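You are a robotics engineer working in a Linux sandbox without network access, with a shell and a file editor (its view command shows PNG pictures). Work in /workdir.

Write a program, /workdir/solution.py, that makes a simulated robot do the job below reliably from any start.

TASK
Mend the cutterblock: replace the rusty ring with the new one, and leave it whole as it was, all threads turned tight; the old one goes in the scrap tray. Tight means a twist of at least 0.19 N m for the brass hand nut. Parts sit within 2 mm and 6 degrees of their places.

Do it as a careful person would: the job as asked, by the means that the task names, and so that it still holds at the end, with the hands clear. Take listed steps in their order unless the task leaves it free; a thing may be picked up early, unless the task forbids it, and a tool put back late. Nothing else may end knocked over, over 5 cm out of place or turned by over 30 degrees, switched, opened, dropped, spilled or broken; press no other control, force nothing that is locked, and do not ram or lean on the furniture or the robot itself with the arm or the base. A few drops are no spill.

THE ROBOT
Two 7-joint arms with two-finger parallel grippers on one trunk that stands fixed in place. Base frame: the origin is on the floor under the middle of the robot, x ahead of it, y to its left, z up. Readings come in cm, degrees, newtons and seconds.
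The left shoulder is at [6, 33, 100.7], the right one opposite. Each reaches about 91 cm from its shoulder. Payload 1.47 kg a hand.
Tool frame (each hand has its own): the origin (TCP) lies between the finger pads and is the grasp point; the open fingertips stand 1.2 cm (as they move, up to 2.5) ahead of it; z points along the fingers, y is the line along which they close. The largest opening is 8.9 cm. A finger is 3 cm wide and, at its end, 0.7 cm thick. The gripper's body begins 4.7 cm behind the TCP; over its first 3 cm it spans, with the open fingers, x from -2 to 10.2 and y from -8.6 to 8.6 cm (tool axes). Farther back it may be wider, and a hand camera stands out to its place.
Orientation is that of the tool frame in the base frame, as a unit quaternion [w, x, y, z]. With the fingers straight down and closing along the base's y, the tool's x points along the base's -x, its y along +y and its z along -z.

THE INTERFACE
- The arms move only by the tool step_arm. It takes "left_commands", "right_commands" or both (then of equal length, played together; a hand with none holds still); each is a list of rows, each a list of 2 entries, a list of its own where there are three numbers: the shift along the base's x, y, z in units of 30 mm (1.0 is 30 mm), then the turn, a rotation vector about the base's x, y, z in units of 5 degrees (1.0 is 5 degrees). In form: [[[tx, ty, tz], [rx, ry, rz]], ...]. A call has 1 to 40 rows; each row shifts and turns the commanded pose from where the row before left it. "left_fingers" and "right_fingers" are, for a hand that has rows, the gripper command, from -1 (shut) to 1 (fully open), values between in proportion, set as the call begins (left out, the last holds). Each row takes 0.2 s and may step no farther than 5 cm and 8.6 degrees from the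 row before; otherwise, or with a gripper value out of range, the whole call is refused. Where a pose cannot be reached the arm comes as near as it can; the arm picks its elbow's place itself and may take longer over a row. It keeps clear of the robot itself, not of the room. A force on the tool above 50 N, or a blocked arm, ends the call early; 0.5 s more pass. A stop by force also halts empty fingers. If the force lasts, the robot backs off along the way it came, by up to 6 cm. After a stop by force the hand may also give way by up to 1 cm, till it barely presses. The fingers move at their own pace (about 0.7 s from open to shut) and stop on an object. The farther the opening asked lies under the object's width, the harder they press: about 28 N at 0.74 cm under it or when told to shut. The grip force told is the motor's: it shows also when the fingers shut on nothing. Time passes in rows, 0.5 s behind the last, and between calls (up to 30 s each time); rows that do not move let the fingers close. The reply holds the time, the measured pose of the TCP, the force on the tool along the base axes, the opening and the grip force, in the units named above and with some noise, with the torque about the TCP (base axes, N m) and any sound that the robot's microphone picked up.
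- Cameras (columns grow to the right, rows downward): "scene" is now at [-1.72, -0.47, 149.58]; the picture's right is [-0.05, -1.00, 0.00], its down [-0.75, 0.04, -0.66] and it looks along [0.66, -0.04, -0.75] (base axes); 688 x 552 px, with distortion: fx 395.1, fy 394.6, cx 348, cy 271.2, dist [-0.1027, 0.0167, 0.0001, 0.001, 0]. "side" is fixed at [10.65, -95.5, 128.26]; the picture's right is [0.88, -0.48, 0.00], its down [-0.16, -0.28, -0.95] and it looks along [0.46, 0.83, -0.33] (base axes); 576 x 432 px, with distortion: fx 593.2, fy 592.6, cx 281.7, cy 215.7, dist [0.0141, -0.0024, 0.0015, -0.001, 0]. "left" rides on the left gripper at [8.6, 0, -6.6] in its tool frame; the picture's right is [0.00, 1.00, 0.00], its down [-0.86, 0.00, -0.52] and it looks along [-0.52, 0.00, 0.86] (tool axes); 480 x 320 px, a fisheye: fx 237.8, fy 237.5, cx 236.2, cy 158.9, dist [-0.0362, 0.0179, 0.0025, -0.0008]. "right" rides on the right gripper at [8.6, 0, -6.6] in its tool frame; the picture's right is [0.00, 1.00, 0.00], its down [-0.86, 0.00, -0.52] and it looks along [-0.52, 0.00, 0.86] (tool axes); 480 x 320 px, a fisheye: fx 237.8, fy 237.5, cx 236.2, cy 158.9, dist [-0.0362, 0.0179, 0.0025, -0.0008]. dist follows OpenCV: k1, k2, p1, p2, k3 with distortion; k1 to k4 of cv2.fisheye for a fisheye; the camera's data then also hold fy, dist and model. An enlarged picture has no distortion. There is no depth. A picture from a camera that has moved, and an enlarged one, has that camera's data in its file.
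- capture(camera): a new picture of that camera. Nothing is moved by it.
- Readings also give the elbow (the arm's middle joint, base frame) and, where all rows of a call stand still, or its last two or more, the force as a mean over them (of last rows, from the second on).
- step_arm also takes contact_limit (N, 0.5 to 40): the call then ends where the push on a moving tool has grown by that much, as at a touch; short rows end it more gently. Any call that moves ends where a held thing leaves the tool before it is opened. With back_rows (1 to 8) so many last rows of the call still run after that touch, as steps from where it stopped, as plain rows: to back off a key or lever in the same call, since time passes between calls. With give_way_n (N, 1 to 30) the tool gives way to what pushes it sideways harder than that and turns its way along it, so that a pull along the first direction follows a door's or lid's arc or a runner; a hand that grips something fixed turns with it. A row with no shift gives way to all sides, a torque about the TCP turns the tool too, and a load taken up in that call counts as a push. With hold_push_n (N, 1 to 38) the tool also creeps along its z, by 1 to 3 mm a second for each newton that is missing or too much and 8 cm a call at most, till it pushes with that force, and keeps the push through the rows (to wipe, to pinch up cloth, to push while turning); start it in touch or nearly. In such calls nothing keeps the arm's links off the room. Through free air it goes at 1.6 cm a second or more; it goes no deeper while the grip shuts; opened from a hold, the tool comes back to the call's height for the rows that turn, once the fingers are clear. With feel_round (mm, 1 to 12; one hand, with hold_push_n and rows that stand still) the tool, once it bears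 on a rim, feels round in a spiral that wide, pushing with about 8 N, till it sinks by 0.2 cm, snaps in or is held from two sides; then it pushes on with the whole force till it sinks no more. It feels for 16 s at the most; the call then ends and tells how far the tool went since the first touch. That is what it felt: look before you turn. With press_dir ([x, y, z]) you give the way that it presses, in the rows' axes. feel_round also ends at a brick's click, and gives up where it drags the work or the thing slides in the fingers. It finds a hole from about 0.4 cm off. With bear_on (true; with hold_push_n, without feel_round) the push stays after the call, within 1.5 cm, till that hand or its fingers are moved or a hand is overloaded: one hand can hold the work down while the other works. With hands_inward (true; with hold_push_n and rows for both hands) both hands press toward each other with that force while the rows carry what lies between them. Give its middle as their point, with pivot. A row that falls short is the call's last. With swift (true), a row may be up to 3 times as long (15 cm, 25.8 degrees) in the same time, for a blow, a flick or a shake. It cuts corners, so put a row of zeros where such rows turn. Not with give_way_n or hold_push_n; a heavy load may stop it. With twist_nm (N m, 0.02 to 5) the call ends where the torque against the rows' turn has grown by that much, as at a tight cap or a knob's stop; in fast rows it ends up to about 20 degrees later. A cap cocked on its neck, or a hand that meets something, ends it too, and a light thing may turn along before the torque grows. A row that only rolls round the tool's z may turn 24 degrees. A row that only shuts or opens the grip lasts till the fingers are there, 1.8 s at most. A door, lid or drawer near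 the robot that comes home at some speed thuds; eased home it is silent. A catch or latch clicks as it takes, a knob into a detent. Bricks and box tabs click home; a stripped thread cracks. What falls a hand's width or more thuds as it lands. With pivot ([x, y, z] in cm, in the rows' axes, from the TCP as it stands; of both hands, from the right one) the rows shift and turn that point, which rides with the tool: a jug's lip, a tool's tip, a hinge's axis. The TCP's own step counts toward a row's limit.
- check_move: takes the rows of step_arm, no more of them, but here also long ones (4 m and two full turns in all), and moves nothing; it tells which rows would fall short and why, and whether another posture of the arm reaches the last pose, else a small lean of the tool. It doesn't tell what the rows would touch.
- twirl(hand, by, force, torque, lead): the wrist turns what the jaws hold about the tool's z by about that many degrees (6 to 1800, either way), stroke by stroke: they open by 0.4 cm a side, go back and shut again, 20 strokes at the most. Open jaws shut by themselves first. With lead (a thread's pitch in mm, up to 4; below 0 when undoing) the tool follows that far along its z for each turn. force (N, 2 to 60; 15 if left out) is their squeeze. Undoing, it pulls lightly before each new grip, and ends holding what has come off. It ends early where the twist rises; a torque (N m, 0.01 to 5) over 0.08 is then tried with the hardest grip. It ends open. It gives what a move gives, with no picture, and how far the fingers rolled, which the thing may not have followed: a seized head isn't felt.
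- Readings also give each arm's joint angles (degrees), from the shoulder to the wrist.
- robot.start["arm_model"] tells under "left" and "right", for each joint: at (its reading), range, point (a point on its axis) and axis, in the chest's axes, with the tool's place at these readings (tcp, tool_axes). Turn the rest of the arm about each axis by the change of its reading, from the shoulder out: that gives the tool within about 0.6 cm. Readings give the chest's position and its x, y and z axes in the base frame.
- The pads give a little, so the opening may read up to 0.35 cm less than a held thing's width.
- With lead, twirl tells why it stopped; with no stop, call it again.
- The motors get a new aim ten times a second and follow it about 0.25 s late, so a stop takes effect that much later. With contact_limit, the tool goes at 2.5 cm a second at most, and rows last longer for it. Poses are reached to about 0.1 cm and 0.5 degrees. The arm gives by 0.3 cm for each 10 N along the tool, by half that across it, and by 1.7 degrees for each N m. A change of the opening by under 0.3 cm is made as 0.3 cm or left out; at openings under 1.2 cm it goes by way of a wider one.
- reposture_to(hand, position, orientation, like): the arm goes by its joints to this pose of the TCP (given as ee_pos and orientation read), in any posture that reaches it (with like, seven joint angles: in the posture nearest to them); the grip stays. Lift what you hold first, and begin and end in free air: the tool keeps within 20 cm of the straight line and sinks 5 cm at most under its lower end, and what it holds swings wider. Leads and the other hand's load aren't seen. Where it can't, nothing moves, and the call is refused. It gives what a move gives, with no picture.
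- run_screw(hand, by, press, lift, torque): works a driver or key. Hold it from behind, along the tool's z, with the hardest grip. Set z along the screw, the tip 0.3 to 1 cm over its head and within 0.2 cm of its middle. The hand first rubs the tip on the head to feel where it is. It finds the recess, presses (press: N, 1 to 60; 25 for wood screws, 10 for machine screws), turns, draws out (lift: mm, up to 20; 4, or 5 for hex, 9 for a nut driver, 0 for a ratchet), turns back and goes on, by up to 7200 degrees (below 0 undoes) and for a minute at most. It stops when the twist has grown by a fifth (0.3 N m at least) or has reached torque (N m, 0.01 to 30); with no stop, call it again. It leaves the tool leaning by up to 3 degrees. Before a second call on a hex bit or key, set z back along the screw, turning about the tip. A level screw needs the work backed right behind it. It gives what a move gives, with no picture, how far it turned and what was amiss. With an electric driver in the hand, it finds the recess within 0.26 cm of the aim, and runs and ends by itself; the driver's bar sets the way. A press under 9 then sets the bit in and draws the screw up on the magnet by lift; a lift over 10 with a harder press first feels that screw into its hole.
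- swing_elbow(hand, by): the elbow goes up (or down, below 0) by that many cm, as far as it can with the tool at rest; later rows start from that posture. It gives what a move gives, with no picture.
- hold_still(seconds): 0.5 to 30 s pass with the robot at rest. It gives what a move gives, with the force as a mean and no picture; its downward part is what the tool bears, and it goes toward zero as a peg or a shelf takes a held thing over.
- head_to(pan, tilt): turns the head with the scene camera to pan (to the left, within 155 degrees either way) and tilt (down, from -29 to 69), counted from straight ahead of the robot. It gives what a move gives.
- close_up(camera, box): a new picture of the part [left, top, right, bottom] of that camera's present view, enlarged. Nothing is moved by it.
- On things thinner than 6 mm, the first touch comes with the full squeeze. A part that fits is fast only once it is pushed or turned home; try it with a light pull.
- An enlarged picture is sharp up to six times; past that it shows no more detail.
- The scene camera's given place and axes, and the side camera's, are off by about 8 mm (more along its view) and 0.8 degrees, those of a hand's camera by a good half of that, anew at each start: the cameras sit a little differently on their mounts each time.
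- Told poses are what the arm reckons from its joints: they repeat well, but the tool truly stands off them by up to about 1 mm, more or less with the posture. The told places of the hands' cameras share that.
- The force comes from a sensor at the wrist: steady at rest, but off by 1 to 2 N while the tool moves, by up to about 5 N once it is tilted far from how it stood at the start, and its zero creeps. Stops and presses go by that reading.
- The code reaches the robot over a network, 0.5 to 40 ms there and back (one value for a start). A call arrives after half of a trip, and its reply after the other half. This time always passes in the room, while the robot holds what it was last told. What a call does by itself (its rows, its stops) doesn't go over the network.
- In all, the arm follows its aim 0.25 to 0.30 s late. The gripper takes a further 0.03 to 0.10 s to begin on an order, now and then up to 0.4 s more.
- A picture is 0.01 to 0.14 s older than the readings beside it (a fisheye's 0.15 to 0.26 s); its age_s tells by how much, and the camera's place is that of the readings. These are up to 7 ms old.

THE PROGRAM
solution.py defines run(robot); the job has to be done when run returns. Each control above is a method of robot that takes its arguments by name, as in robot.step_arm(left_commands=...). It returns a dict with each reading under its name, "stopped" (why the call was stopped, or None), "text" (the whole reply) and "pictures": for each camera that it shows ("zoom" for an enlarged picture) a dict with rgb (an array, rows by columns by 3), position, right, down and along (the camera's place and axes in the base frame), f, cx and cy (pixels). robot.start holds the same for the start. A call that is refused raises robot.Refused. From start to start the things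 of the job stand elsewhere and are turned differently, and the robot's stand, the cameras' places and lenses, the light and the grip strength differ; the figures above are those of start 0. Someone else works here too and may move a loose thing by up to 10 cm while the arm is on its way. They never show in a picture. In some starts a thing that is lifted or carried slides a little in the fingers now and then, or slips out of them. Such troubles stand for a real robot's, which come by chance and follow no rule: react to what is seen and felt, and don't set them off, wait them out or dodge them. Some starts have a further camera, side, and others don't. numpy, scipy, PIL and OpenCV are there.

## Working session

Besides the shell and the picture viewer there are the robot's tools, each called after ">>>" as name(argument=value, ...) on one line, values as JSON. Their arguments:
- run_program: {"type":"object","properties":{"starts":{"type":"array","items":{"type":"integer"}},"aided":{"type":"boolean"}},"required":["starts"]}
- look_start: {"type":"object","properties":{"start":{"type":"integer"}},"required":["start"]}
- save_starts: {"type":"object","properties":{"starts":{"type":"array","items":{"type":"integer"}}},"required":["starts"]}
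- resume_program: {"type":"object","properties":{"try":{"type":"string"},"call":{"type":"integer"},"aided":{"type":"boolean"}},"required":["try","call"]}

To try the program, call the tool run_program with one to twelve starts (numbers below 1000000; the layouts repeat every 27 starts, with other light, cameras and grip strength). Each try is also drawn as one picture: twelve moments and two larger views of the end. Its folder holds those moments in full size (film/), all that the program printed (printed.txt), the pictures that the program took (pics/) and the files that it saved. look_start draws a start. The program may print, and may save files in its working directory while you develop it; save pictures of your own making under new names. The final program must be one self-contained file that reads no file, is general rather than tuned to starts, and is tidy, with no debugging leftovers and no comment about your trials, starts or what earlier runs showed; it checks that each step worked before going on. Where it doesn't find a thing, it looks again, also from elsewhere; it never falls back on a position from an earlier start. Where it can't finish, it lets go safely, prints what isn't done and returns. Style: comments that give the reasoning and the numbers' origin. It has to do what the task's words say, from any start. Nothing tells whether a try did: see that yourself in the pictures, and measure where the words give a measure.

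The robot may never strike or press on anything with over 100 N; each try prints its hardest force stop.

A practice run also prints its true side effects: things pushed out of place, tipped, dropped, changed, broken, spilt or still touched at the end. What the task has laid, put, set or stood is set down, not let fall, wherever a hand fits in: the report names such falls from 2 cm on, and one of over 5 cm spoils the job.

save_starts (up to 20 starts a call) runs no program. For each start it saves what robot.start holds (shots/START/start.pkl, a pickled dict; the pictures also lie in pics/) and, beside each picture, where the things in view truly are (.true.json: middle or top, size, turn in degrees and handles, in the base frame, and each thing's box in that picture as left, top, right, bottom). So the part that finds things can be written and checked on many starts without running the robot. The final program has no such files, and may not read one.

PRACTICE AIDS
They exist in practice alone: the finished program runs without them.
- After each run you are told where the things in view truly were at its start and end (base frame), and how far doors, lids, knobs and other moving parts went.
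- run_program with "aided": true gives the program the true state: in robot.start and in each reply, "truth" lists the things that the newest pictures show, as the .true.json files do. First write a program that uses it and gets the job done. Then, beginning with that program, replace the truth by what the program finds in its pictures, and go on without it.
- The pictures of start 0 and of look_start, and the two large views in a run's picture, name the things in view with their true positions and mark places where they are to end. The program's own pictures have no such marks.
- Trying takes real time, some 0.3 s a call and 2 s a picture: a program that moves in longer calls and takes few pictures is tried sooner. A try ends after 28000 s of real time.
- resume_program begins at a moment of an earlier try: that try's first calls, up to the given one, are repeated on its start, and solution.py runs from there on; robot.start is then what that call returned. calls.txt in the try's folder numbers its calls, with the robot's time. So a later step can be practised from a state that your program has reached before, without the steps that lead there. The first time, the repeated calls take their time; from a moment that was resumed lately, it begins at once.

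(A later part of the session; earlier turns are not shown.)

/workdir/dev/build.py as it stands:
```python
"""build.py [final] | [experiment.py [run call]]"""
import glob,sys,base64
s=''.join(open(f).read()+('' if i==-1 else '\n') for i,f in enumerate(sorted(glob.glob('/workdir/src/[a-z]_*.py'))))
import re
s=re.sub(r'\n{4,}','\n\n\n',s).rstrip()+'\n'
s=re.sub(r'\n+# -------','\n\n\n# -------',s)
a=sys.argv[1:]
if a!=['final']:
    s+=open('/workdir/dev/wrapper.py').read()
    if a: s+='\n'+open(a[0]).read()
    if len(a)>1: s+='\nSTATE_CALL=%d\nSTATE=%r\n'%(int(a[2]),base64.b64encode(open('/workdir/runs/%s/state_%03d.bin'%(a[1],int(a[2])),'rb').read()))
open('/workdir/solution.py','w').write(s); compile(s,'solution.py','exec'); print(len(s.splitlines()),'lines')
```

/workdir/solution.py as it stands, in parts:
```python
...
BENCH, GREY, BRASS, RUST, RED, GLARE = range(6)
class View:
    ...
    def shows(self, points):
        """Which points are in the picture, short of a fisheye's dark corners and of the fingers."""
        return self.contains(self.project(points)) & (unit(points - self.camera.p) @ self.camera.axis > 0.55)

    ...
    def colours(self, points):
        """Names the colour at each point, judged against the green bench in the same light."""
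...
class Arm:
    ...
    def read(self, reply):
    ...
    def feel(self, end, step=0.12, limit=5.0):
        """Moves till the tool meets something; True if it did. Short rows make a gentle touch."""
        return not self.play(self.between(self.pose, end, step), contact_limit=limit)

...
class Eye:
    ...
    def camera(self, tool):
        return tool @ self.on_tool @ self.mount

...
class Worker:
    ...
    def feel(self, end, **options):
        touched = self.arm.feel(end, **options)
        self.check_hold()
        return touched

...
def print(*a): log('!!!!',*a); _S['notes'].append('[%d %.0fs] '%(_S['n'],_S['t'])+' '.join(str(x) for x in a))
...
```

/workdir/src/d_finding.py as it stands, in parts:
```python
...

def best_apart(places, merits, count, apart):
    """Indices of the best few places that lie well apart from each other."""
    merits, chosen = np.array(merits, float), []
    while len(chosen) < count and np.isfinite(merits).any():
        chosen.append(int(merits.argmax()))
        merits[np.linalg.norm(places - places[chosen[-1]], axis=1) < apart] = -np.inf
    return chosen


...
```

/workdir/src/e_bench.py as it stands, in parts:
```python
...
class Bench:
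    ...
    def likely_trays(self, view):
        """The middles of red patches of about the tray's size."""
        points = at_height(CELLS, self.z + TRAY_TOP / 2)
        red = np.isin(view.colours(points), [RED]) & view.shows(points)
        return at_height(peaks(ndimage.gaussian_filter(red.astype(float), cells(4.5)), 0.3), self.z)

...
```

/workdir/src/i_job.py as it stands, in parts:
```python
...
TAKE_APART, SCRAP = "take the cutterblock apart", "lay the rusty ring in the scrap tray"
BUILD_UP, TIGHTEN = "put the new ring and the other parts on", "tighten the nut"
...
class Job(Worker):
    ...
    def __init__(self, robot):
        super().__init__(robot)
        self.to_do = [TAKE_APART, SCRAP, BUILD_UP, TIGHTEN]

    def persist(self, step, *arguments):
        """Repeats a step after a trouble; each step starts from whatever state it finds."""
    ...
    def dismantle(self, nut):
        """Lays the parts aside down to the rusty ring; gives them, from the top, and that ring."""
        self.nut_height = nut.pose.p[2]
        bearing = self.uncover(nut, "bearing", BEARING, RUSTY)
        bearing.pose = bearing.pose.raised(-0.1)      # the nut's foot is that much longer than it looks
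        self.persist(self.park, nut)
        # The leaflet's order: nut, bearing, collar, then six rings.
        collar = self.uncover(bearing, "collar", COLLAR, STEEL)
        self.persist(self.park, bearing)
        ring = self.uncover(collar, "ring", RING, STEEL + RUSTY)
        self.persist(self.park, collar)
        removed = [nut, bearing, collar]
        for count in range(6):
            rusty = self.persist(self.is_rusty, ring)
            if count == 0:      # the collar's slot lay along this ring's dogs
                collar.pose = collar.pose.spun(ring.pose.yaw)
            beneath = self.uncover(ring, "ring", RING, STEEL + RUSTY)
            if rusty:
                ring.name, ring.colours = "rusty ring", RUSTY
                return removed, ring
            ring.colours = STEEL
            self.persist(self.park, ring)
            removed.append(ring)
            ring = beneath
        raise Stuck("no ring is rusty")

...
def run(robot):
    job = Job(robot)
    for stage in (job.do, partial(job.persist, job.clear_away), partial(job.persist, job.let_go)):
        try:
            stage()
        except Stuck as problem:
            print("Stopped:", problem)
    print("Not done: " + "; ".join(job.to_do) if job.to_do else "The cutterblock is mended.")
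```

```bash
cd /workdir && cat runs/026_start1/log.txt | cut -c1-220 | head -70; grep -n "TIGHTEN" -A200 runs/025_start1/log.txt | tail -40 | cut -c1-200
```

```text
   #413 646s 12 {'left_fingers': 0.24} [69.54, 12.1, 93.51] F [0.2, 0.5, 0.3] T [-0.06, 0.06, -0.01] w 5.44 J [7, 45, 20, 57, -14, 78, -87] 
   #415 close_up left [190. 119. 289. 218.]
      fit inspect nut q 0.93 [69.52 12.06 88.36] yaw -171.5 tilt 0.1 | err [ 0.02  0.06 -0.09] yaw 0.5 true tilt 0 brass hand nut (0.8s)
   #417 650s 2  [69.58, 12.17, 93.6] F [0.0, 0.6, 0.4] T [-0.08, 0.04, -0.02] w 5.44 J [7, 45, 20, 58, -14, 78, -86] 
   #418 652s 9 {'contact_limit': 6} [69.58, 12.05, 90.04] F [0.2, 0.8, 0.6] T [-0.11, 0.05, -0.01] w 5.44 J [6, 46, 20, 62, -14, 73, -86] 
   #419 653s 1 {'left_fingers': 0.24} [69.57, 12.04, 90.05] F [0.2, 0.6, 0.2] T [-0.08, 0.05, -0.03] w 5.44 J [6, 46, 20, 62, -14, 73, -86] 
   #420 654s 2  [69.64, 12.12, 90.0] F [0.2, 0.5, 0.3] T [-0.07, 0.07, -0.02] w 5.44 J [2, 48, 27, 61, -20, 74, -130] 
   #422 close_up left [175. 152. 296. 273.]
      fit inspect nut q 0.92 [69.49 12.02 88.4 ] yaw -171.5 tilt 0.0 | err [-0.01  0.02 -0.05] yaw 0.5 true tilt 0 brass hand nut (0.4s)
   #423 656s 2  [69.52, 11.97, 90.15] F [0.0, 0.4, 0.4] T [-0.05, 0.03, -0.01] w 5.44 J [2, 47, 27, 61, -20, 74, -130] 
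   #424 657s 1 {'left_fingers': -1.0} [69.47, 11.93, 90.1] F [-2.0, -0.8, 1.0] T [-0.08, 0.1, 0.02] w 4.2 J [2, 47, 27, 62, -20, 74, -130] 
   #425 658s 1  [69.51, 11.95, 90.1] F [-1.8, -1.4, 0.3] T [-0.08, 0.05, -0.27] w 4.2 J [2, 47, 27, 62, -20, 74, -129] 
   #426 658s 1  [69.54, 11.98, 90.1] F [0.9, -1.7, 0.2] T [-0.14, 0.06, -0.25] w 4.15 J [2, 47, 27, 62, -20, 74, -127] 
   #427 659s 1  [69.53, 11.97, 90.1] F [0.5, -2.2, 0.3] T [-0.22, 0.03, -0.17] w 4.15 J [2, 47, 27, 62, -20, 74, -126] 
   #428 660s 1  [69.55, 11.99, 90.1] F [0.9, -2.3, 0.3] T [-0.1, 0.05, -0.17] w 4.15 J [2, 47, 26, 62, -20, 74, -125] 
   #429 661s 1  [69.59, 12.01, 90.1] F [0.5, -0.3, 0.2] T [-0.13, 0.03, -0.26] w 4.12 J [3, 47, 26, 62, -19, 73, -123] 
   #430 662s 1  [69.57, 12.0, 90.1] F [-0.6, -0.3, 0.5] T [-0.04, 0.03, -0.35] w 4.12 J [3, 47, 26, 62, -19, 73, -122] 
   #431 662s 1  [69.57, 12.0, 90.1] F [0.1, 0.2, 0.5] T [-0.1, 0.06, -0.33] w 4.12 J [3, 47, 26, 62, -19, 73, -120] 
   #432 663s 1  [69.57, 12.0, 90.1] F [-0.1, 0.6, 0.5] T [-0.1, 0.03, -0.29] w 4.12 J [3, 47, 25, 62, -19, 73, -119] 
   #433 664s 1  [69.56, 12.0, 90.1] F [0.2, 0.6, 0.1] T [-0.07, 0.04, -0.28] w 4.12 J [3, 47, 25, 62, -19, 73, -118] 
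   #434 665s 1  [69.56, 12.0, 90.11] F [0.2, 0.8, 0.2] T [-0.07, 0.02, -0.25] w 4.12 J [3, 47, 25, 62, -18, 73, -116] 
   #435 665s 1  [69.56, 12.0, 90.11] F [0.4, 0.7, 0.3] T [-0.04, 0.07, -0.25] w 4.12 J [3, 47, 25, 62, -18, 73, -115] 
   #436 666s 1  [69.56, 12.0, 90.11] F [0.1, 0.9, 0.4] T [-0.07, 0.02, -0.23] w 4.12 J [4, 46, 24, 62, -18, 73, -113] 
   #437 667s 1  [69.56, 12.01, 90.11] F [0.3, 0.8, 0.3] T [-0.1, 0.05, -0.2] w 4.12 J [4, 46, 24, 62, -18, 73, -112] 
   #438 668s 1  [69.56, 12.01, 90.11] F [0.1, 0.3, 0.2] T [-0.03, 0.06, -0.18] w 4.12 J [4, 46, 24, 62, -18, 73, -110] 
!!!! [np.float64(-0.29), np.float64(-0.27), np.float64(-0.19), np.float64(-0.19), np.float64(-0.28), np.float64(-0.37), np.float64(-0.35), np.float64(-0.31), np.float64(-0.3), np.float64(-0.27), np.float64(-0.27), np.flo
== state 438
TIGHTEN nut (cpu 3)
   #439 669s 1 {'left_fingers': 0.24} [69.56, 12.01, 90.11] F [0.3, 0.3, 0.1] T [-0.04, 0.07, -0.02] w 5.47 J [4, 46, 24, 62, -18, 73, -110] 
   #440 672s 11  [69.51, 12.01, 90.15] F [0.1, 0.5, 0.3] T [-0.07, 0.05, -0.02] w 5.47 J [30, 45, -20, 63, 14, 72, 132] 
   #442 close_up left [178. 158. 290. 270.]
      fit inspect nut q 0.97 [69.5  12.06 88.39] yaw -158.8 tilt 0.2 | err [-0.    0.06 -0.06] yaw 0.2 true tilt 0 brass hand nut (0.5s)
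   #443 674s 2  [69.56, 11.98, 90.01] F [0.2, 0.6, 0.3] T [-0.08, 0.06, -0.01] w 5.47 J [29, 46, -19, 62, 15, 73, 133] 
   #444 676s 1 {'left_fingers': -1.0} [69.57, 11.98, 90.03] F [-0.1, 0.8, 0.4] T [-0.1, 0.02, -0.01] w 4.2 J [29, 46, -19, 62, 14, 73, 133] 
   #445 676s 35 {'twist_nm': 0.1} [69.56, 11.98, 90.03] F [0.2, 0.8, 0.1] T [-0.09, 0.05, -0.17] w 4.2 J [29, 46, -19, 62, 14, 73, 131] STOP stopped in row 2 (left hand): the torque grew by the amount asked; the commande
   #446 677s 1  [69.56, 11.98, 90.03] F [0.0, 0.0, 0.0] T [-0.03, 0.03, 0.19] w 4.2 J [29, 46, -19, 62, 14, 73, 129] 
   #447 678s 1  [69.56, 11.98, 90.02] F [0.2, 0.5, -0.1] T [-0.07, 0.05, 0.22] w 4.2 J [29, 46, -18, 62, 14, 73, 126] 
   #448 679s 1  [69.56, 11.98, 90.02] F [0.1, 0.4, 0.4] T [-0.07, 0.03, 0.28] w 4.2 J [28, 46, -18, 62, 13, 73, 124] 
   #449 679s 1  [69.56, 11.98, 90.02] F [0.2, 0.0, 0.2] T [-0.05, 0.06, 0.29] w 4.2 J [28, 46, -17, 62, 13, 73, 121] 
   #450 680s 1 {'left_fingers': 0.24} [69.57, 11.99, 90.02] F [-0.1, 0.6, 0.1] T [-0.07, 0.02, -0.01] w 5.52 J [28, 45, -17, 62, 13, 73, 120] 
   #451 682s 2  [69.53, 12.02, 93.54] F [0.2, 0.4, 0.0] T [-0.06, 0.06, -0.01] w 5.52 J [27, 45, -17, 58, 12, 78, 121] 
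   #453 close_up left [185. 118. 286. 218.]
      fit inspect nut q 0.96 [69.52 12.06 88.38] yaw -171.0 tilt 0.2 | err [ 0.02  0.06 -0.07] yaw -0.0 true tilt 0 brass hand nut (0.5s)
== state 453
BACK_OFF (cpu 4)
   #454 684s 1 {'left_fingers': 0.53} [69.53, 12.01, 93.53] F [0.3, 0.5, 0.0] T [-0.07, 0.07, -0.01] w 6.79 J [27, 45, -17, 58, 12, 78, 121] 
   #455 685s 1 {'contact_limit': 12} [69.53, 12.01, 93.53] F [0.3, 0.4, -0.1] T [-0.05, 0.07, -0.01] w 6.79 J [27, 45, -17, 58, 12, 78, 121] 
   #456 690s 20 {'left_fingers': 1.0} [47.97, 37.0, 105.69] F [0.1, 0.9, 0.0] T [-0.13, 0.04, -0.02] w 8.88 J [16, -12, -19, 114, -4, 77, 3] 
244-   #379 close_up left [175. 162. 286. 273.]
245-      fit inspect nut q 0.96 [69.5  12.05 88.81] yaw -109.1 tilt 0.1 | err [-0.    0.05 -0.04] yaw -0.1 true tilt 0 brass hand nut (0.3s)
246-   #380 599s 2  [69.54, 12.05, 90.65] F [-0.2, 0.6, 0.4] T [-0.08, 0.0, -0.02] w 5.47 J [29, 45, -19, 62, 14, 73, 133] 
247-   #381 601s 1 {'left_fingers': -1.0} [69.5, 12.09, 90.65] F [-0.8, 3.0, 0.6] T [-0.07, 0.04, -0.04] w 4.15 J [29, 45, -19, 62, 14, 73, 133] 
248-   #382 605s 12 {'twist_nm': 0.1} [69.45, 11.92, 90.48] F [1.3, -1.4, 0.4] T [-0.06, 0.03, -0.04] w 4.15 J [1, 47, 28, 62, -21, 74, -130] 
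249-   #383 606s 1 {'left_fingers': 0.24} [69.44, 12.02, 90.52] F [0.3, 0.5, 0.4] T [-0.06, 0.07, -0.02] w 5.47 J [1, 47, 28, 63, -21, 74, -130] 
250-   #384 609s 12  [69.51, 12.03, 90.55] F [0.1, 0.7, 0.4] T [-0.1, 0.05, -0.01] w 5.47 J [29, 45, -19, 63, 14, 72, 133] 
251-   #386 close_up left [176. 161. 286. 271.]
252-      fit inspect nut q 0.98 [69.5  12.07 88.64] yaw -28.4 tilt 0.2 | err [-0.    0.07 -0.01] yaw 0.6 true tilt 0 brass hand nut (0.3s)
253-   #387 611s 2  [69.45, 12.1, 90.39] F [0.6, 1.0, -0.2] T [-0.14, 0.11, -0.01] w 5.47 J [29, 46, -19, 62, 14, 73, 133] 
254-   #388 612s 1 {'left_fingers': -1.0} [69.51, 12.1, 90.43] F [-0.4, 3.1, 0.4] T [-0.1, 0.1, -0.03] w 4.15 J [29, 46, -19, 62, 14, 74, 133] 
255-   #389 616s 12 {'twist_nm': 0.1} [69.42, 11.89, 90.31] F [1.3, -2.1, 0.6] T [-0.3, 0.03, 0.02] w 4.15 J [2, 47, 28, 62, -21, 74, -130] 
256-   #390 617s 1 {'left_fingers': 0.24} [69.51, 12.07, 90.28] F [0.1, 0.6, 0.2] T [-0.08, 0.05, -0.01] w 5.47 J [2, 47, 28, 62, -21, 75, -129] 
257-   #391 620s 12  [69.49, 12.04, 90.3] F [0.1, 0.9, 0.3] T [-0.12, 0.05, -0.02] w 5.47 J [29, 46, -19, 61, 14, 74, 133] 
258-   #393 close_up left [175. 162. 286. 273.]
259-      fit inspect nut q 0.96 [69.51 12.06 88.5 ] yaw 51.0 tilt 0.2 | err [ 0.01  0.06 -0.05] yaw -0.0 true tilt 0 brass hand nut (0.4s)
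260-   #394 623s 2  [69.5, 12.04, 90.3] F [-0.1, 0.6, 0.4] T [-0.09, 0.02, -0.02] w 5.47 J [29, 46, -19, 61, 14, 74, 133] 
261-   #395 624s 1 {'left_fingers': -1.0} [69.5, 12.06, 90.29] F [0.0, 0.5, 0.3] T [-0.09, 0.06, -0.02] w 4.15 J [29, 45, -19, 63, 14, 73, 133] 
262-   #396 625s 5 {'twist_nm': 0.1} [69.62, 12.02, 90.24] F [3.4, -0.6, 0.6] T [-0.22, -0.06, 0.02] w 4.15 J [19, 44, -1, 63, 0, 72, 37] 
263-   #397 629s 23 {'twist_nm': 0.1} [69.51, 11.91, 90.16] F [0.8, 0.9, 0.3] T [-0.06, 0.06, -0.22] w 4.12 J [8, 45, 17, 64, -13, 72, -67] STOP stopped in row 16 (left hand): the torque grew by the a
264-   #398 630s 1  [69.51, 11.91, 90.16] F [-0.1, 0.7, 0.5] T [-0.09, 0.03, 0.2] w 4.12 J [8, 45, 17, 64, -13, 72, -69] 
265-   #399 630s 1  [69.5, 11.91, 90.16] F [-0.1, 0.6, 0.4] T [-0.09, 0.04, 0.25] w 4.12 J [7, 45, 18, 64, -13, 72, -72] 
266-   #400 631s 1  [69.5, 11.91, 90.16] F [-0.3, 0.3, 0.3] T [-0.08, 0.03, 0.24] w 4.12 J [7, 45, 18, 64, -14, 72, -74] 
267-   #401 632s 1  [69.5, 11.92, 90.15] F [-0.4, 0.5, 0.5] T [-0.11, 0.02, 0.3] w 4.12 J [7, 45, 19, 64, -14, 72, -77] 
268-   #402 633s 1 {'left_fingers': 0.24} [69.5, 11.92, 90.15] F [0.2, 0.6, 0.2] T [-0.07, 0.06, -0.02] w 5.44 J [7, 45, 19, 64, -14, 72, -78] 
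269-   #403 634s 2  [69.49, 11.87, 93.68] F [-0.1, 0.5, 0.0] T [-0.07, 0.01, -0.02] w 5.44 J [7, 44, 19, 59, -14, 77, -78] 
270-   #405 close_up left [187. 116. 291. 219.]
271-      fit inspect nut q 0.92 [69.5  12.03 88.39] yaw -171.5 tilt 0.2 | err [-0.    0.03 -0.06] yaw 0.5 true tilt 0 brass hand nut (0.3s)
272-== state 405
273-SCRAP rusty ring (cpu 32)
274-FIND_TRAY (cpu 32)
275-   #406 639s 12 {'left_fingers': 1.0} [56.01, -6.87, 101.04] F [-0.1, 0.9, 0.1] T [-0.13, 0.02, -0.02] w 8.83 J [23, 38, 27, 59, -16, 85, -82] 
276-   #408 capture left []
277-      fit_box q 1.00 [59.06 -9.38 73.97] yaw 62 [([59.3, -9.2, 74.4], -118.0)]
278-   #410 close_up left [167.  52. 247. 132.]
279-      fit examine ring q 0.91 [59.63 -9.1  74.99] yaw 121.8 tilt 0.5 | err [ 0.03  0.   -0.11] yaw -0.2 true tilt 0 rusty ring (0.8s)
280-== state 410
281-BACK_OFF (cpu 34)
282-   #411 644s 1 {'contact_limit': 12} [56.02, -6.87, 101.03] F [0.1, 0.8, 0.2] T [-0.11, 0.05, -0.01] w 8.83 J [23, 38, 27, 59, -16, 85, -82] 
283-   #412 649s 24 {'left_fingers': 1.0} [48.06, 37.01, 105.79] F [0.0, 0.2, 0.1] T [-0.03, 0.02, -0.01] w 8.83 J [-10, -11, 4, 114, 0, 77, -1] 
```

```bash
cd /workdir && cp -r src /workdir/dev/src_backup_026 && python3 - <<'EOF'
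import re
def sub(f,a,b,n=1):
    s=open(f).read(); assert s.count(a)>=1,(f,a); 
    if n==1: assert s.count(a)==1,(f,a,s.count(a))
    open(f,'w').write(s.replace(a,b))
doc='''"""Mends a cutterblock: the rusty ring comes out and the new one goes in.

The block is a stack on an upright spindle: six cutter rings that lock to each
other by dogs and slots, a collar, a guide bearing and a brass hand nut.
The left arm does all of the work:

1. It finds the stand with the head's camera, then measures the nut from four
   sides and by touch, which also calibrates the hand's camera.
2. It unscrews the nut and lays the parts aside, down to the rusty ring.
3. It lays that ring in the scrap tray.
4. It puts on the new ring and then the other parts in their old order, each
   with its slot over the dogs beneath, and tightens the nut by torque.

Things are found by fitting models of their edges to the pictures. Each is
looked at again just before it is touched, since someone may have moved it, and
each step is checked by sight or by feel. A step that fails is taken up again
from whatever state a fresh look shows.

Lengths are in cm and angles in degrees, in the robot's base frame.
"""

'''
f='src/a_geometry.py'; s=open(f).read()
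open(f,'w').write(doc+s)
sub('src/d_finding.py','def best_apart(places, merits, count, apart):\n    """Indices of the best few places that lie well apart from each other."""','def best_apart(places, merits, count, gap):\n    """Indices of the best few places that lie at least the gap apart from each other."""')
sub('src/d_finding.py','axis=1) < apart]','axis=1) < gap]')
sub('src/e_bench.py','np.isin(view.colours(points), [RED]) &','(view.colours(points) == RED) &')
sub('src/i_job.py','''        self.to_do = [TAKE_APART, SCRAP, BUILD_UP, TIGHTEN]
''','''        self.to_do = [TAKE_APART, SCRAP, BUILD_UP, TIGHTEN]
        self.nut_height = None      # of the nut's middle on the whole block
''')
sub('src/i_job.py','''            if count == 0:      # the collar's slot lay along this ring's dogs
''','''            if count == 0 and collar.pose is not None:      # the collar's slot lay along this ring's dogs
''')
sub('src/i_job.py','''        except Stuck as problem:
            print("Stopped:", problem)
''','''        except Exception as problem:    # whatever ends a stage, the hand still has to let go safely
            print("Stopped:", problem)
''')
EOF
python3 dev/build.py final && awk 'length>120{print FILENAME": "FNR": "length}' solution.py; python3 -m pyflakes solution.py 2>&1 | head; python3 - <<'EOF'
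import ast,re
s=open('/workdir/solution.py').read(); t=ast.parse(s)
names=[]
for n in ast.walk(t):
    if isinstance(n,(ast.FunctionDef,ast.ClassDef)): names.append(n.name)
for n in t.body:
    if isinstance(n,ast.Assign):
        for x in ast.walk(n.targets[0]):
            if isinstance(x,ast.Name): names.append(x.id)
for n in ast.walk(t):
    if isinstance(n,ast.Attribute) and isinstance(n.ctx,ast.Store): names.append(n.attr)
for n in sorted(set(names)):
    c=len(re.findall(r'\b'+n+r'\b',s))
    if c<2: print('unused',n)
EOF
cat dev/stats.py
```

```text
1897 lines
python3.13: No module named pyflakes
unused __matmul__
unused force
unused run
"""stats.py runprefix... : fit quality and errors against the truth"""
import sys,collections
exec(open('/workdir/dev/views.py').read().split("if __name__")[0])
S=collections.defaultdict(list)
for pre in sys.argv[1:]:
  for d in sorted(glob.glob(f'/workdir/runs/{pre}*')):
    run=os.path.basename(d)
    try: F=fits(run)
    except Exception: continue
    for f in F:
        t=f['truth']
        if not t: continue
        p=Pose(*f['pose']); e=p.p+p.axis*{'ring':0.2,'nut':-0.25}.get(f['shape'],0)-t['centre']
        dt=abs(p.tilt-t['tilt']); dt=min(dt,abs(180-p.tilt-t['tilt'])) if f['shape']=='bearing' else dt
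        dy=wrap(p.yaw+(SLOT_ANGLE if f['shape']=='ring' else 0)-t['yaw'],SH[f['shape']].period or 1e-3) if t['tilt']<3 else 0
        ok=np.linalg.norm(e)<(2 if f['who']=='measure_stand' else 0.7 if f['who']=='examine' else 0.4) and dt<4 and (abs(dy)<2.5 or f['shape']=='collar')
        if ok: S[f['who'],f['shape']].append([f['q'],*np.abs(e),dt,abs(dy)])
        elif f['q']>0.5: print('WRONG',run,f['pic'],f['who'],f['shape'],'q %.2f'%f['q'],e,'tilt %.0f/%.0f'%(p.tilt,t['tilt']),'dy %.1f'%dy)
        if ok and f['q']<0.68: print('LOW',run,f['pic'],f['who'],f['shape'],'q %.2f'%f['q'])
for k in sorted(S):
    a=np.array(S[k]); print('%-16s %-8s n=%3d q min %.2f med %.2f'%(*k,len(a),a[:,0].min(),np.median(a[:,0])),'max err',a[:,1:].max(0))
```

```bash
cd /workdir && sed -i '/self.force = np.array(reply\[self.side + "_ft_force"\])/d' src/f_arm.py && grep -n "\.force" src/*.py dev/wrapper.py; python3 dev/build.py
```

```text
1985 lines
```

>>> run_program(starts=[13,15,17,18,19,21,22,23,24,26,2,25], aided=true)

```text
start 13: the program ran to its end; ended at 550 s after 343 calls; force stops 0; side effects: none; picture: runs/027_start13/film.png
truly, at the start (base frame, cm): ring middle [69.5, 17.0, 77.1], turned -70.0 degrees; ring middle [69.5, 17.0, 78.5], turned -50.0 degrees; ring middle [69.5, 17.0, 79.9], turned -30.0 degrees; ring middle [69.5, 17.0, 81.3], turned -10.0 degrees; ring middle [54.5, 5.0, 74.9], turned -166.0 degrees; ring middle [69.5, 17.0, 84.1], turned 30.0 degrees; top collar middle [69.5, 17.0, 85.2], turned 50.0 degrees; guide bearing middle [69.5, 17.0, 86.5], turned -90.0 degrees; brass hand nut middle [69.5, 17.0, 88.1], turned -90.0 degrees; rusty ring middle [69.5, 17.0, 82.7], turned 10.0 degrees; scrap tray top [62.4,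 -7.6, 74.4], turned -95.0 degrees; scrap tray middle [62.4, -7.6, 75.2], turned -95.0 degrees
truly, at the end (base frame, cm): ring middle [69.5, 17.0, 77.1], turned -70.0 degrees; ring middle [69.5, 17.0, 78.5], turned -50.0 degrees; ring middle [69.5, 17.0, 79.9], turned -30.0 degrees; ring middle [69.5, 17.0, 81.3], turned -10.0 degrees; ring middle [69.5, 17.0, 82.7], turned -169.0 degrees; ring middle [69.5, 17.0, 84.1], turned 31.0 degrees; top collar middle [69.5, 17.0, 85.2], turned 50.0 degrees; guide bearing middle [69.5, 17.0, 86.5], turned -89.0 degrees; brass hand nut middle [69.5, 17.0, 88.2], turned 49.0 degrees; rusty ring middle [62.7, -7.4, 75.3], turned -60.0 degrees; scrap tray top [62.4, -7.6, 74.4], turned -95.0 degrees; setting stand middle [69.5, 17.0, 81.2], turned -90.0 degrees; grooved post middle [58.5, -55.5, 82.3], turned -90.0 degrees; grooved post middle [58.5, -60.5, 82.3], turned 0.0 degrees
[343 550s] The cutterblock is mended.
calls 343 robot 550 s real 751 s cpu 45 s

start 15: the program ran to its end; ended at 539 s after 341 calls; force stops 0; side effects: none; picture: runs/027_start15/film.png
truly, at the start (base frame, cm): ring middle [69.5, 17.0, 77.1], turned -70.0 degrees; ring middle [69.5, 17.0, 78.5], turned -50.0 degrees; ring middle [69.5, 17.0, 79.9], turned -30.0 degrees; ring middle [69.5, 17.0, 81.3], turned -10.0 degrees; ring middle [58.8, 2.9, 74.9], turned -135.0 degrees; ring middle [69.5, 17.0, 84.1], turned 30.0 degrees; top collar middle [69.5, 17.0, 85.2], turned 50.0 degrees; guide bearing middle [69.5, 17.0, 86.5], turned -90.0 degrees; brass hand nut middle [69.5, 17.0, 88.1], turned -90.0 degrees; rusty ring middle [69.5, 17.0, 82.7], turned 10.0 degrees; scrap tray top [59.6, -14.9, 74.4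], turned -107.0 degrees; scrap tray middle [59.6, -14.9, 75.2], turned -107.0 degrees
truly, at the end (base frame, cm): ring middle [69.5, 17.0, 77.1], turned -70.0 degrees; ring middle [69.5, 17.0, 78.5], turned -50.0 degrees; ring middle [69.5, 17.0, 79.9], turned -30.0 degrees; ring middle [69.5, 17.0, 81.3], turned -10.0 degrees; ring middle [69.5, 17.0, 82.7], turned -170.0 degrees; ring middle [69.5, 17.0, 84.1], turned 29.0 degrees; top collar middle [69.5, 17.0, 85.2], turned 49.0 degrees; guide bearing middle [69.5, 17.0, 86.5], turned -89.0 degrees; brass hand nut middle [69.5, 17.0, 88.2], turned 135.0 degrees; rusty ring middle [59.6, -14.5, 75.3], turned -22.0 degrees; scrap tray top [59.6, -14.9, 74.4], turned -107.0 degrees; setting stand middle [69.5, 17.0, 81.2], turned -90.0 degrees; grooved post middle [58.5, -55.5, 82.3], turned -90.0 degrees; grooved post middle [58.5, -60.5, 82.3], turned 0.0 degrees
[341 539s] The cutterblock is mended.
calls 341 robot 539 s real 704 s cpu 39 s

start 17: the program ran to its end; ended at 530 s after 347 calls; force stops 0; side effects: none; picture: runs/027_start17/film.png
truly, at the start (base frame, cm): ring middle [74.5, 22.0, 77.1], turned -70.0 degrees; ring middle [74.5, 22.0, 78.5], turned -50.0 degrees; ring middle [74.5, 22.0, 79.9], turned -30.0 degrees; ring middle [74.5, 22.0, 81.3], turned -10.0 degrees; ring middle [61.6, 11.4, 74.9], turned 136.0 degrees; ring middle [74.5, 22.0, 84.1], turned 30.0 degrees; top collar middle [74.5, 22.0, 85.2], turned 50.0 degrees; guide bearing middle [74.5, 22.0, 86.5], turned -90.0 degrees; brass hand nut middle [74.5, 22.0, 88.1], turned -90.0 degrees; rusty ring middle [74.5, 22.0, 82.7], turned 10.0 degrees; scrap tray top [73.2, -3.0, 74.4],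 turned -78.0 degrees
truly, at the end (base frame, cm): ring middle [74.5, 22.0, 77.1], turned -70.0 degrees; ring middle [74.5, 22.0, 78.5], turned -50.0 degrees; ring middle [74.5, 22.0, 79.9], turned -30.0 degrees; ring middle [74.5, 22.0, 81.3], turned -10.0 degrees; ring middle [74.5, 22.0, 82.7], turned -170.0 degrees; ring middle [74.5, 22.0, 84.1], turned 31.0 degrees; top collar middle [74.5, 22.0, 85.2], turned 50.0 degrees; guide bearing middle [74.5, 22.0, 86.5], turned -94.0 degrees; brass hand nut middle [74.5, 22.0, 88.2], turned 60.0 degrees; rusty ring middle [73.2, -2.5, 75.3], turned -8.0 degrees; scrap tray top [73.2, -3.0, 74.4], turned -78.0 degrees; setting stand middle [74.5, 22.0, 81.2], turned -90.0 degrees; grooved post middle [63.5, -50.5, 82.3], turned -90.0 degrees
[347 530s] The cutterblock is mended.
calls 347 robot 530 s real 686 s cpu 43 s

start 18: the program ran to its end; ended at 543 s after 341 calls; force stops 0; side effects: none; picture: runs/027_start18/film.png
truly, at the start (base frame, cm): ring middle [69.5, 27.0, 77.1], turned -70.0 degrees; ring middle [69.5, 27.0, 78.5], turned -50.0 degrees; ring middle [69.5, 27.0, 79.9], turned -30.0 degrees; ring middle [69.5, 27.0, 81.3], turned -10.0 degrees; ring middle [67.1, 13.4, 74.9], turned -141.0 degrees; ring middle [69.5, 27.0, 84.1], turned 30.0 degrees; top collar middle [69.5, 27.0, 85.2], turned 50.0 degrees; guide bearing middle [69.5, 27.0, 86.5], turned -90.0 degrees; brass hand nut middle [69.5, 27.0, 88.1], turned -90.0 degrees; rusty ring middle [69.5, 27.0, 82.7], turned 10.0 degrees; scrap tray top [58.4, -0.1, 74.4], turned -107.0 degrees; scrap tray middle [58.4, -0.1, 75.2], turned -107.0 degrees
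truly, at the end (base frame, cm): ring middle [69.5, 27.0, 77.1], turned -70.0 degrees; ring middle [69.5, 27.0, 78.5], turned -50.0 degrees; ring middle [69.5, 27.0, 79.9], turned -30.0 degrees; ring middle [69.5, 27.0, 81.3], turned -10.0 degrees; ring middle [69.5, 27.0, 82.7], turned -170.0 degrees; ring middle [69.5, 27.0, 84.1], turned 30.0 degrees; top collar middle [69.5, 27.0, 85.2], turned 50.0 degrees; guide bearing middle [69.5, 27.0, 86.5], turned -94.0 degrees; brass hand nut middle [69.5, 27.0, 88.2], turned 53.0 degrees; rusty ring middle [58.6, 0.1, 75.3], turned -27.0 degrees; scrap tray top [58.4, -0.1, 74.4], turned -107.0 degrees; setting stand middle [69.5, 27.0, 81.2], turned -90.0 degrees; grooved post middle [58.5, -45.5, 82.3], turned -90.0 degrees; grooved post middle [58.5, -50.5, 82.3], turned 0.0 degrees; grooved post middle [58.5, -55.5, 82.3], turned 90.0 degrees; grooved post middle [58.5, -60.5, 82.3], turned -180.0 degrees
[341 543s] The cutterblock is mended.
calls 341 robot 543 s real 729 s cpu 39 s

start 19: the program ran to its end; ended at 541 s after 348 calls; force stops 0; side effects: none; picture: runs/027_start19/film.png
truly, at the start (base frame, cm): ring middle [69.5, 7.0, 77.1], turned -70.0 degrees; ring middle [69.5, 7.0, 78.5], turned -50.0 degrees; ring middle [69.5, 7.0, 79.9], turned -30.0 degrees; ring middle [69.5, 7.0, 81.3], turned -10.0 degrees; ring middle [59.9, -7.8, 74.9], turned -142.0 degrees; ring middle [69.5, 7.0, 84.1], turned 30.0 degrees; top collar middle [69.5, 7.0, 85.2], turned 50.0 degrees; guide bearing middle [69.5, 7.0, 86.5], turned -90.0 degrees; brass hand nut middle [69.5, 7.0, 88.1], turned -90.0 degrees; rusty ring middle [69.5, 7.0, 82.7], turned 10.0 degrees; scrap tray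 top [68.1, -24.5, 74.4], turned -112.0 degrees
truly, at the end (base frame, cm): ring middle [69.5, 7.0, 77.1], turned -70.0 degrees; ring middle [69.5, 7.0, 78.5], turned -49.0 degrees; ring middle [69.5, 7.0, 79.9], turned -29.0 degrees; ring middle [69.5, 7.0, 81.3], turned -9.0 degrees; ring middle [69.5, 7.0, 82.7], turned -169.0 degrees; ring middle [69.5, 7.0, 84.1], turned 30.0 degrees; top collar middle [69.5, 7.0, 85.2], turned 49.0 degrees; guide bearing middle [69.5, 7.0, 86.5], turned -88.0 degrees; brass hand nut middle [69.5, 7.0, 88.2], turned 124.0 degrees; rusty ring middle [67.9, -23.7, 75.3], turned -38.0 degrees; scrap tray top [68.1, -24.5, 74.4], turned -112.0 degrees
[348 540s] The cutterblock is mended.
calls 348 robot 540 s real 725 s cpu 42 s

start 21: the program ran to its end; ended at 541 s after 349 calls; force stops 0; side effects: none; picture: runs/027_start21/film.png
truly, at the start (base frame, cm): ring middle [69.5, 22.0, 77.1], turned -70.0 degrees; ring middle [69.5, 22.0, 78.5], turned -50.0 degrees; ring middle [69.5, 22.0, 79.9], turned -30.0 degrees; ring middle [69.5, 22.0, 81.3], turned -10.0 degrees; ring middle [55.7, -1.5, 74.9], turned -89.0 degrees; ring middle [69.5, 22.0, 84.1], turned 30.0 degrees; top collar middle [69.5, 22.0, 85.2], turned 50.0 degrees; guide bearing middle [69.5, 22.0, 86.5], turned -90.0 degrees; brass hand nut middle [69.5, 22.0, 88.1], turned -90.0 degrees; rusty ring middle [69.5, 22.0, 82.7], turned 10.0 degrees; scrap tray top [69.2, 0.2, 74.4], turned -17.0 degrees; scrap tray middle [69.2, 0.2, 75.2], turned -17.0 degrees; setting stand middle [69.5, 22.0, 81.2], turned -90.0 degrees
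truly, at the end (base frame, cm): ring middle [69.5, 22.0, 77.1], turned -70.0 degrees; ring middle [69.5, 22.0, 78.5], turned -50.0 degrees; ring middle [69.5, 22.0, 79.9], turned -30.0 degrees; ring middle [69.5, 22.0, 81.3], turned -10.0 degrees; ring middle [69.5, 22.0, 82.7], turned -170.0 degrees; ring middle [69.5, 22.0, 84.1], turned 30.0 degrees; top collar middle [69.5, 22.0, 85.2], turned 50.0 degrees; guide bearing middle [69.5, 22.0, 86.5], turned -85.0 degrees; brass hand nut middle [69.5, 22.0, 88.2], turned 147.0 degrees; rusty ring middle [69.5, 0.4, 75.3], turned 38.0 degrees; scrap tray top [69.2, 0.2, 74.4], turned -17.0 degrees; setting stand middle [69.5, 22.0, 81.2], turned -90.0 degrees; grooved post middle [58.5, -50.5, 82.3], turned -90.0 degrees; grooved post middle [58.5, -55.5, 82.3], turned 0.0 degrees; grooved post middle [58.5, -60.5, 82.3], turned 90.0 degrees
[349 541s] The cutterblock is mended.
calls 349 robot 541 s real 711 s cpu 48 s

start 22: the program ran to its end; ended at 539 s after 348 calls; force stops 0; side effects: none; picture: runs/027_start22/film.png
truly, at the start (base frame, cm): ring middle [69.5, 22.0, 77.1], turned -70.0 degrees; ring middle [69.5, 22.0, 78.5], turned -50.0 degrees; ring middle [69.5, 22.0, 79.9], turned -30.0 degrees; ring middle [69.5, 22.0, 81.3], turned -10.0 degrees; ring middle [69.8, 6.3, 74.9], turned 73.0 degrees; ring middle [69.5, 22.0, 84.1], turned 30.0 degrees; top collar middle [69.5, 22.0, 85.2], turned 50.0 degrees; guide bearing middle [69.5, 22.0, 86.5], turned -90.0 degrees; brass hand nut middle [69.5, 22.0, 88.1], turned -90.0 degrees; rusty ring middle [69.5, 22.0, 82.7], turned 10.0 degrees; scrap tray top [57.9, -5.4, 74.4], turned -101.0 degrees; scrap tray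 middle [57.9, -5.4, 75.2], turned -101.0 degrees
truly, at the end (base frame, cm): ring middle [69.5, 22.0, 77.1], turned -69.0 degrees; ring middle [69.5, 22.0, 78.5], turned -50.0 degrees; ring middle [69.5, 22.0, 79.9], turned -30.0 degrees; ring middle [69.5, 22.0, 81.3], turned -11.0 degrees; ring middle [69.5, 22.0, 82.7], turned 10.0 degrees; ring middle [69.5, 22.0, 84.1], turned 31.0 degrees; top collar middle [69.5, 22.0, 85.2], turned 52.0 degrees; guide bearing middle [69.5, 22.0, 86.5], turned -96.0 degrees; brass hand nut middle [69.5, 22.0, 88.2], turned 61.0 degrees; rusty ring middle [58.0, -5.0, 75.3], turned -57.0 degrees; scrap tray top [57.9, -5.4, 74.4], turned -101.0 degrees; setting stand middle [69.5, 22.0, 81.2], turned -90.0 degrees; grooved post middle [58.5, -50.5, 82.3], turned -90.0 degrees; grooved post middle [58.5, -55.5, 82.3], turned 0.0 degrees; grooved post middle [58.5, -60.5, 82.3], turned 90.0 degrees
[348 539s] The cutterblock is mended.
calls 348 robot 539 s real 727 s cpu 40 s

start 23: the program ran to its end; ended at 540 s after 350 calls; force stops 0; side effects: none; picture: runs/027_start23/film.png
truly, at the start (base frame, cm): ring middle [69.5, 22.0, 77.1], turned -70.0 degrees; ring middle [69.5, 22.0, 78.5], turned -50.0 degrees; ring middle [69.5, 22.0, 79.9], turned -30.0 degrees; ring middle [69.5, 22.0, 81.3], turned -10.0 degrees; ring middle [56.0, 8.5, 74.9], turned 3.0 degrees; ring middle [69.5, 22.0, 84.1], turned 30.0 degrees; top collar middle [69.5, 22.0, 85.2], turned 50.0 degrees; guide bearing middle [69.5, 22.0, 86.5], turned -90.0 degrees; brass hand nut middle [69.5, 22.0, 88.1], turned -90.0 degrees; rusty ring middle [69.5, 22.0, 82.7], turned 10.0 degrees; scrap tray top [70.5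, 2.1, 74.4], turned -134.0 degrees; setting stand middle [69.5, 22.0, 81.2], turned -90.0 degrees; scrap tray middle [70.5, 2.1, 75.2], turned -134.0 degrees
truly, at the end (base frame, cm): ring middle [69.5, 22.0, 77.1], turned -70.0 degrees; ring middle [69.5, 22.0, 78.5], turned -50.0 degrees; ring middle [69.5, 22.0, 79.9], turned -30.0 degrees; ring middle [69.5, 22.0, 81.3], turned -10.0 degrees; ring middle [69.5, 22.1, 82.7], turned 10.0 degrees; ring middle [69.5, 22.0, 84.1], turned 30.0 degrees; top collar middle [69.5, 22.0, 85.2], turned 49.0 degrees; guide bearing middle [69.5, 22.0, 86.5], turned -85.0 degrees; brass hand nut middle [69.5, 22.0, 88.2], turned 58.0 degrees; rusty ring middle [70.4, 2.6, 75.3], turned -21.0 degrees; scrap tray top [70.5, 2.1, 74.4], turned -134.0 degrees; setting stand middle [69.5, 22.0, 81.2], turned -90.0 degrees; grooved post middle [58.5, -50.5, 82.3], turned -90.0 degrees; grooved post middle [58.5, -55.5, 82.3], turned 0.0 degrees; grooved post middle [58.5, -60.5, 82.3], turned 90.0 degrees
[156 235s] Trying again: the ring slipped out of the fingers
[350 540s] The cutterblock is mended.
calls 350 robot 540 s real 696 s cpu 41 s

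start 24: the program ran to its end; ended at 576 s after 374 calls; force stops 0; side effects: none; picture: runs/027_start24/film.png
truly, at the start (base frame, cm): ring middle [69.5, 12.0, 77.1], turned -70.0 degrees; ring middle [69.5, 12.0, 78.5], turned -50.0 degrees; ring middle [69.5, 12.0, 79.9], turned -30.0 degrees; ring middle [69.5, 12.0, 81.3], turned -10.0 degrees; ring middle [63.1, -3.1, 74.9], turned -116.0 degrees; ring middle [69.5, 12.0, 84.1], turned 30.0 degrees; top collar middle [69.5, 12.0, 85.2], turned 50.0 degrees; guide bearing middle [69.5, 12.0, 86.5], turned -90.0 degrees; brass hand nut middle [69.5, 12.0, 88.1], turned -90.0 degrees; rusty ring middle [69.5, 12.0, 82.7], turned 10.0 degrees; scrap tray top [66.4, -18.2, 74.4], turned -96.0 degrees
truly, at the end (base frame, cm): ring middle [69.5, 12.0, 77.1], turned -70.0 degrees; ring middle [69.5, 12.0, 78.5], turned -50.0 degrees; ring middle [69.5, 12.0, 79.9], turned -30.0 degrees; ring middle [69.5, 12.0, 81.3], turned -10.0 degrees; ring middle [69.5, 12.0, 82.7], turned -170.0 degrees; ring middle [69.5, 12.0, 84.1], turned 29.0 degrees; top collar middle [69.5, 12.0, 85.2], turned 49.0 degrees; guide bearing middle [69.5, 12.0, 86.5], turned -94.0 degrees; brass hand nut middle [69.5, 12.0, 88.2], turned 138.0 degrees; rusty ring middle [66.4, -18.6, 75.3], turned -36.0 degrees; scrap tray top [66.4, -18.2, 74.4], turned -96.0 degrees; grooved post middle [58.5, -60.5, 82.3], turned -90.0 degrees; setting stand middle [69.5, 12.0, 81.2], turned -90.0 degrees
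[180 271s] Trying again: the rusty ring has slid in the fingers
[374 576s] The cutterblock is mended.
calls 374 robot 576 s real 713 s cpu 43 s

start 26: the program ran to its end; ended at 194 s after 116 calls; force stops 0; side effects: none; picture: runs/027_start26/film.png
truly, at the start (base frame, cm): ring middle [74.5, 22.0, 77.1], turned -70.0 degrees; ring middle [74.5, 22.0, 78.5], turned -50.0 degrees; ring middle [74.5, 22.0, 79.9], turned -30.0 degrees; ring middle [74.5, 22.0, 81.3], turned -10.0 degrees; ring middle [70.4, 5.0, 74.9], turned -15.0 degrees; ring middle [74.5, 22.0, 84.1], turned 30.0 degrees; top collar middle [74.5, 22.0, 85.2], turned 50.0 degrees; guide bearing middle [74.5, 22.0, 86.5], turned -90.0 degrees; brass hand nut middle [74.5, 22.0, 88.1], turned -90.0 degrees; rusty ring middle [74.5, 22.0, 82.7], turned 10.0 degrees; scrap tray top [71.0, -11.7, 74.4], turned -103.0 degrees
truly, at the end (base frame, cm): ring middle [74.5, 22.0, 77.1], turned -70.0 degrees; ring middle [74.5, 22.0, 78.5], turned -50.0 degrees; ring middle [74.5, 22.0, 79.9], turned -30.0 degrees; ring middle [74.5, 22.0, 81.3], turned -10.0 degrees; ring middle [70.4, 5.0, 74.9], turned -15.0 degrees; ring middle [74.5, 22.0, 84.1], turned 30.0 degrees; top collar middle [74.5, 22.0, 85.2], turned 50.0 degrees; guide bearing middle [74.5, 22.0, 86.5], turned -90.0 degrees; brass hand nut middle [74.5, 22.0, 89.2], turned 69.0 degrees; rusty ring middle [74.5, 22.0, 82.7], turned 10.0 degrees; scrap tray top [71.0, -11.7, 74.4], turned -103.0 degrees; setting stand middle [74.5, 22.0, 81.2], turned -90.0 degrees; leaflet middle [98.0, 15.2, 87.3], turned -94.0 degrees; scrap tray middle [71.0, -11.7, 75.2], turned -103.0 degrees; grooved post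 middle [63.5, -50.5, 82.3], turned -90.0 degrees
[89 138s] Trying again: there is no place for the nut
[90 140s] Trying again: there is no place for the nut
[91 143s] Trying again: there is no place for the nut
[92 146s] Trying again: there is no place for the nut
[93 149s] Trying again: there is no place for the nut
[94 151s] Trying again: there is no place for the nut
[95 154s] Trying again: there is no place for the nut
[96 156s] Trying again: there is no place for the nut
[97 160s] Stopped: the same step failed again and again
[98 160s] Trying again: there is no place for the nut
[100 164s] Trying again: there is no place for the nut
[102 167s] Trying again: there is no place for the nut
[104 171s] Trying again: there is no place for the nut
[106 175s] Trying again: there is no place for the nut
[108 178s] Trying again: there is no place for the nut
[110 182s] Trying again: there is no place for the nut
[112 186s] Trying again: there is no place for the nut
[113 189s] Stopped: the same step failed again and again
[116 194s] Not done: take the cutterblock apart; lay the rusty ring in the scrap tray; put the new ring and the other parts on; tighten the nut
calls 116 robot 194 s real 251 s cpu 45 s

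start 2: the program ran to its end; ended at 563 s after 356 calls; force stops 0; side effects: none; picture: runs/027_start2/film.png
truly, at the start (base frame, cm): ring middle [69.5, 12.0, 77.1], turned -70.0 degrees; ring middle [69.5, 12.0, 78.5], turned -50.0 degrees; ring middle [69.5, 12.0, 79.9], turned -30.0 degrees; ring middle [69.5, 12.0, 81.3], turned -10.0 degrees; ring middle [55.3, 2.1, 74.9], turned -127.0 degrees; ring middle [69.5, 12.0, 84.1], turned 30.0 degrees; top collar middle [69.5, 12.0, 85.2], turned 50.0 degrees; guide bearing middle [69.5, 12.0, 86.5], turned -90.0 degrees; brass hand nut middle [69.5, 12.0, 88.1], turned -90.0 degrees; rusty ring middle [69.5, 12.0, 82.7], turned 10.0 degrees; scrap tray top [62.5, -14.2, 74.4], turned -127.0 degrees; scrap tray middle [62.5, -14.2, 75.2], turned -127.0 degrees
truly, at the end (base frame, cm): ring middle [69.5, 12.0, 77.1], turned -70.0 degrees; ring middle [69.5, 12.0, 78.5], turned -50.0 degrees; ring middle [69.5, 12.0, 79.9], turned -30.0 degrees; ring middle [69.5, 12.0, 81.3], turned -10.0 degrees; ring middle [69.5, 12.0, 82.7], turned -170.0 degrees; ring middle [69.5, 12.0, 84.1], turned 30.0 degrees; top collar middle [69.5, 12.0, 85.2], turned 49.0 degrees; guide bearing middle [69.5, 12.0, 86.5], turned -92.0 degrees; brass hand nut middle [69.5, 12.0, 88.2], turned 43.0 degrees; rusty ring middle [62.6, -13.9, 75.3], turned -20.0 degrees; scrap tray top [62.5, -14.2, 74.4], turned -127.0 degrees; grooved post middle [58.5, -60.5, 82.3], turned -90.0 degrees; setting stand middle [69.5, 12.0, 81.2], turned -90.0 degrees
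[356 563s] The cutterblock is mended.
calls 356 robot 563 s real 759 s cpu 44 s

start 25: the program ran to its end; ended at 521 s after 343 calls; force stops 0; side effects: none; picture: runs/027_start25/film.png
truly, at the start (base frame, cm): ring middle [74.5, 22.0, 77.1], turned -70.0 degrees; ring middle [74.5, 22.0, 78.5], turned -50.0 degrees; ring middle [74.5, 22.0, 79.9], turned -30.0 degrees; ring middle [74.5, 22.0, 81.3], turned -10.0 degrees; ring middle [70.7, 6.6, 74.9], turned 125.0 degrees; ring middle [74.5, 22.0, 84.1], turned 30.0 degrees; top collar middle [74.5, 22.0, 85.2], turned 50.0 degrees; guide bearing middle [74.5, 22.0, 86.5], turned -90.0 degrees; brass hand nut middle [74.5, 22.0, 88.1], turned -90.0 degrees; rusty ring middle [74.5, 22.0, 82.7], turned 10.0 degrees; scrap tray top [81.3, -8.2, 74.4], turned -83.0 degrees
truly, at the end (base frame, cm): ring middle [74.5, 22.0, 77.1], turned -70.0 degrees; ring middle [74.5, 22.0, 78.5], turned -50.0 degrees; ring middle [74.5, 22.0, 79.9], turned -30.0 degrees; ring middle [74.5, 22.0, 81.3], turned -10.0 degrees; ring middle [74.5, 22.0, 82.7], turned -170.0 degrees; ring middle [74.5, 22.0, 84.1], turned 30.0 degrees; top collar middle [74.5, 22.0, 85.2], turned 50.0 degrees; guide bearing middle [74.5, 22.0, 86.5], turned -94.0 degrees; brass hand nut middle [74.5, 22.0, 88.2], turned 61.0 degrees; rusty ring middle [81.1, -8.1, 75.3], turned -25.0 degrees; scrap tray top [81.3, -8.2, 74.4], turned -83.0 degrees; setting stand middle [74.5, 22.0, 81.2], turned -90.0 degrees; grooved post middle [63.5, -50.5, 82.3], turned -90.0 degrees
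[343 521s] The cutterblock is mended.
calls 343 robot 521 s real 673 s cpu 39 s
```

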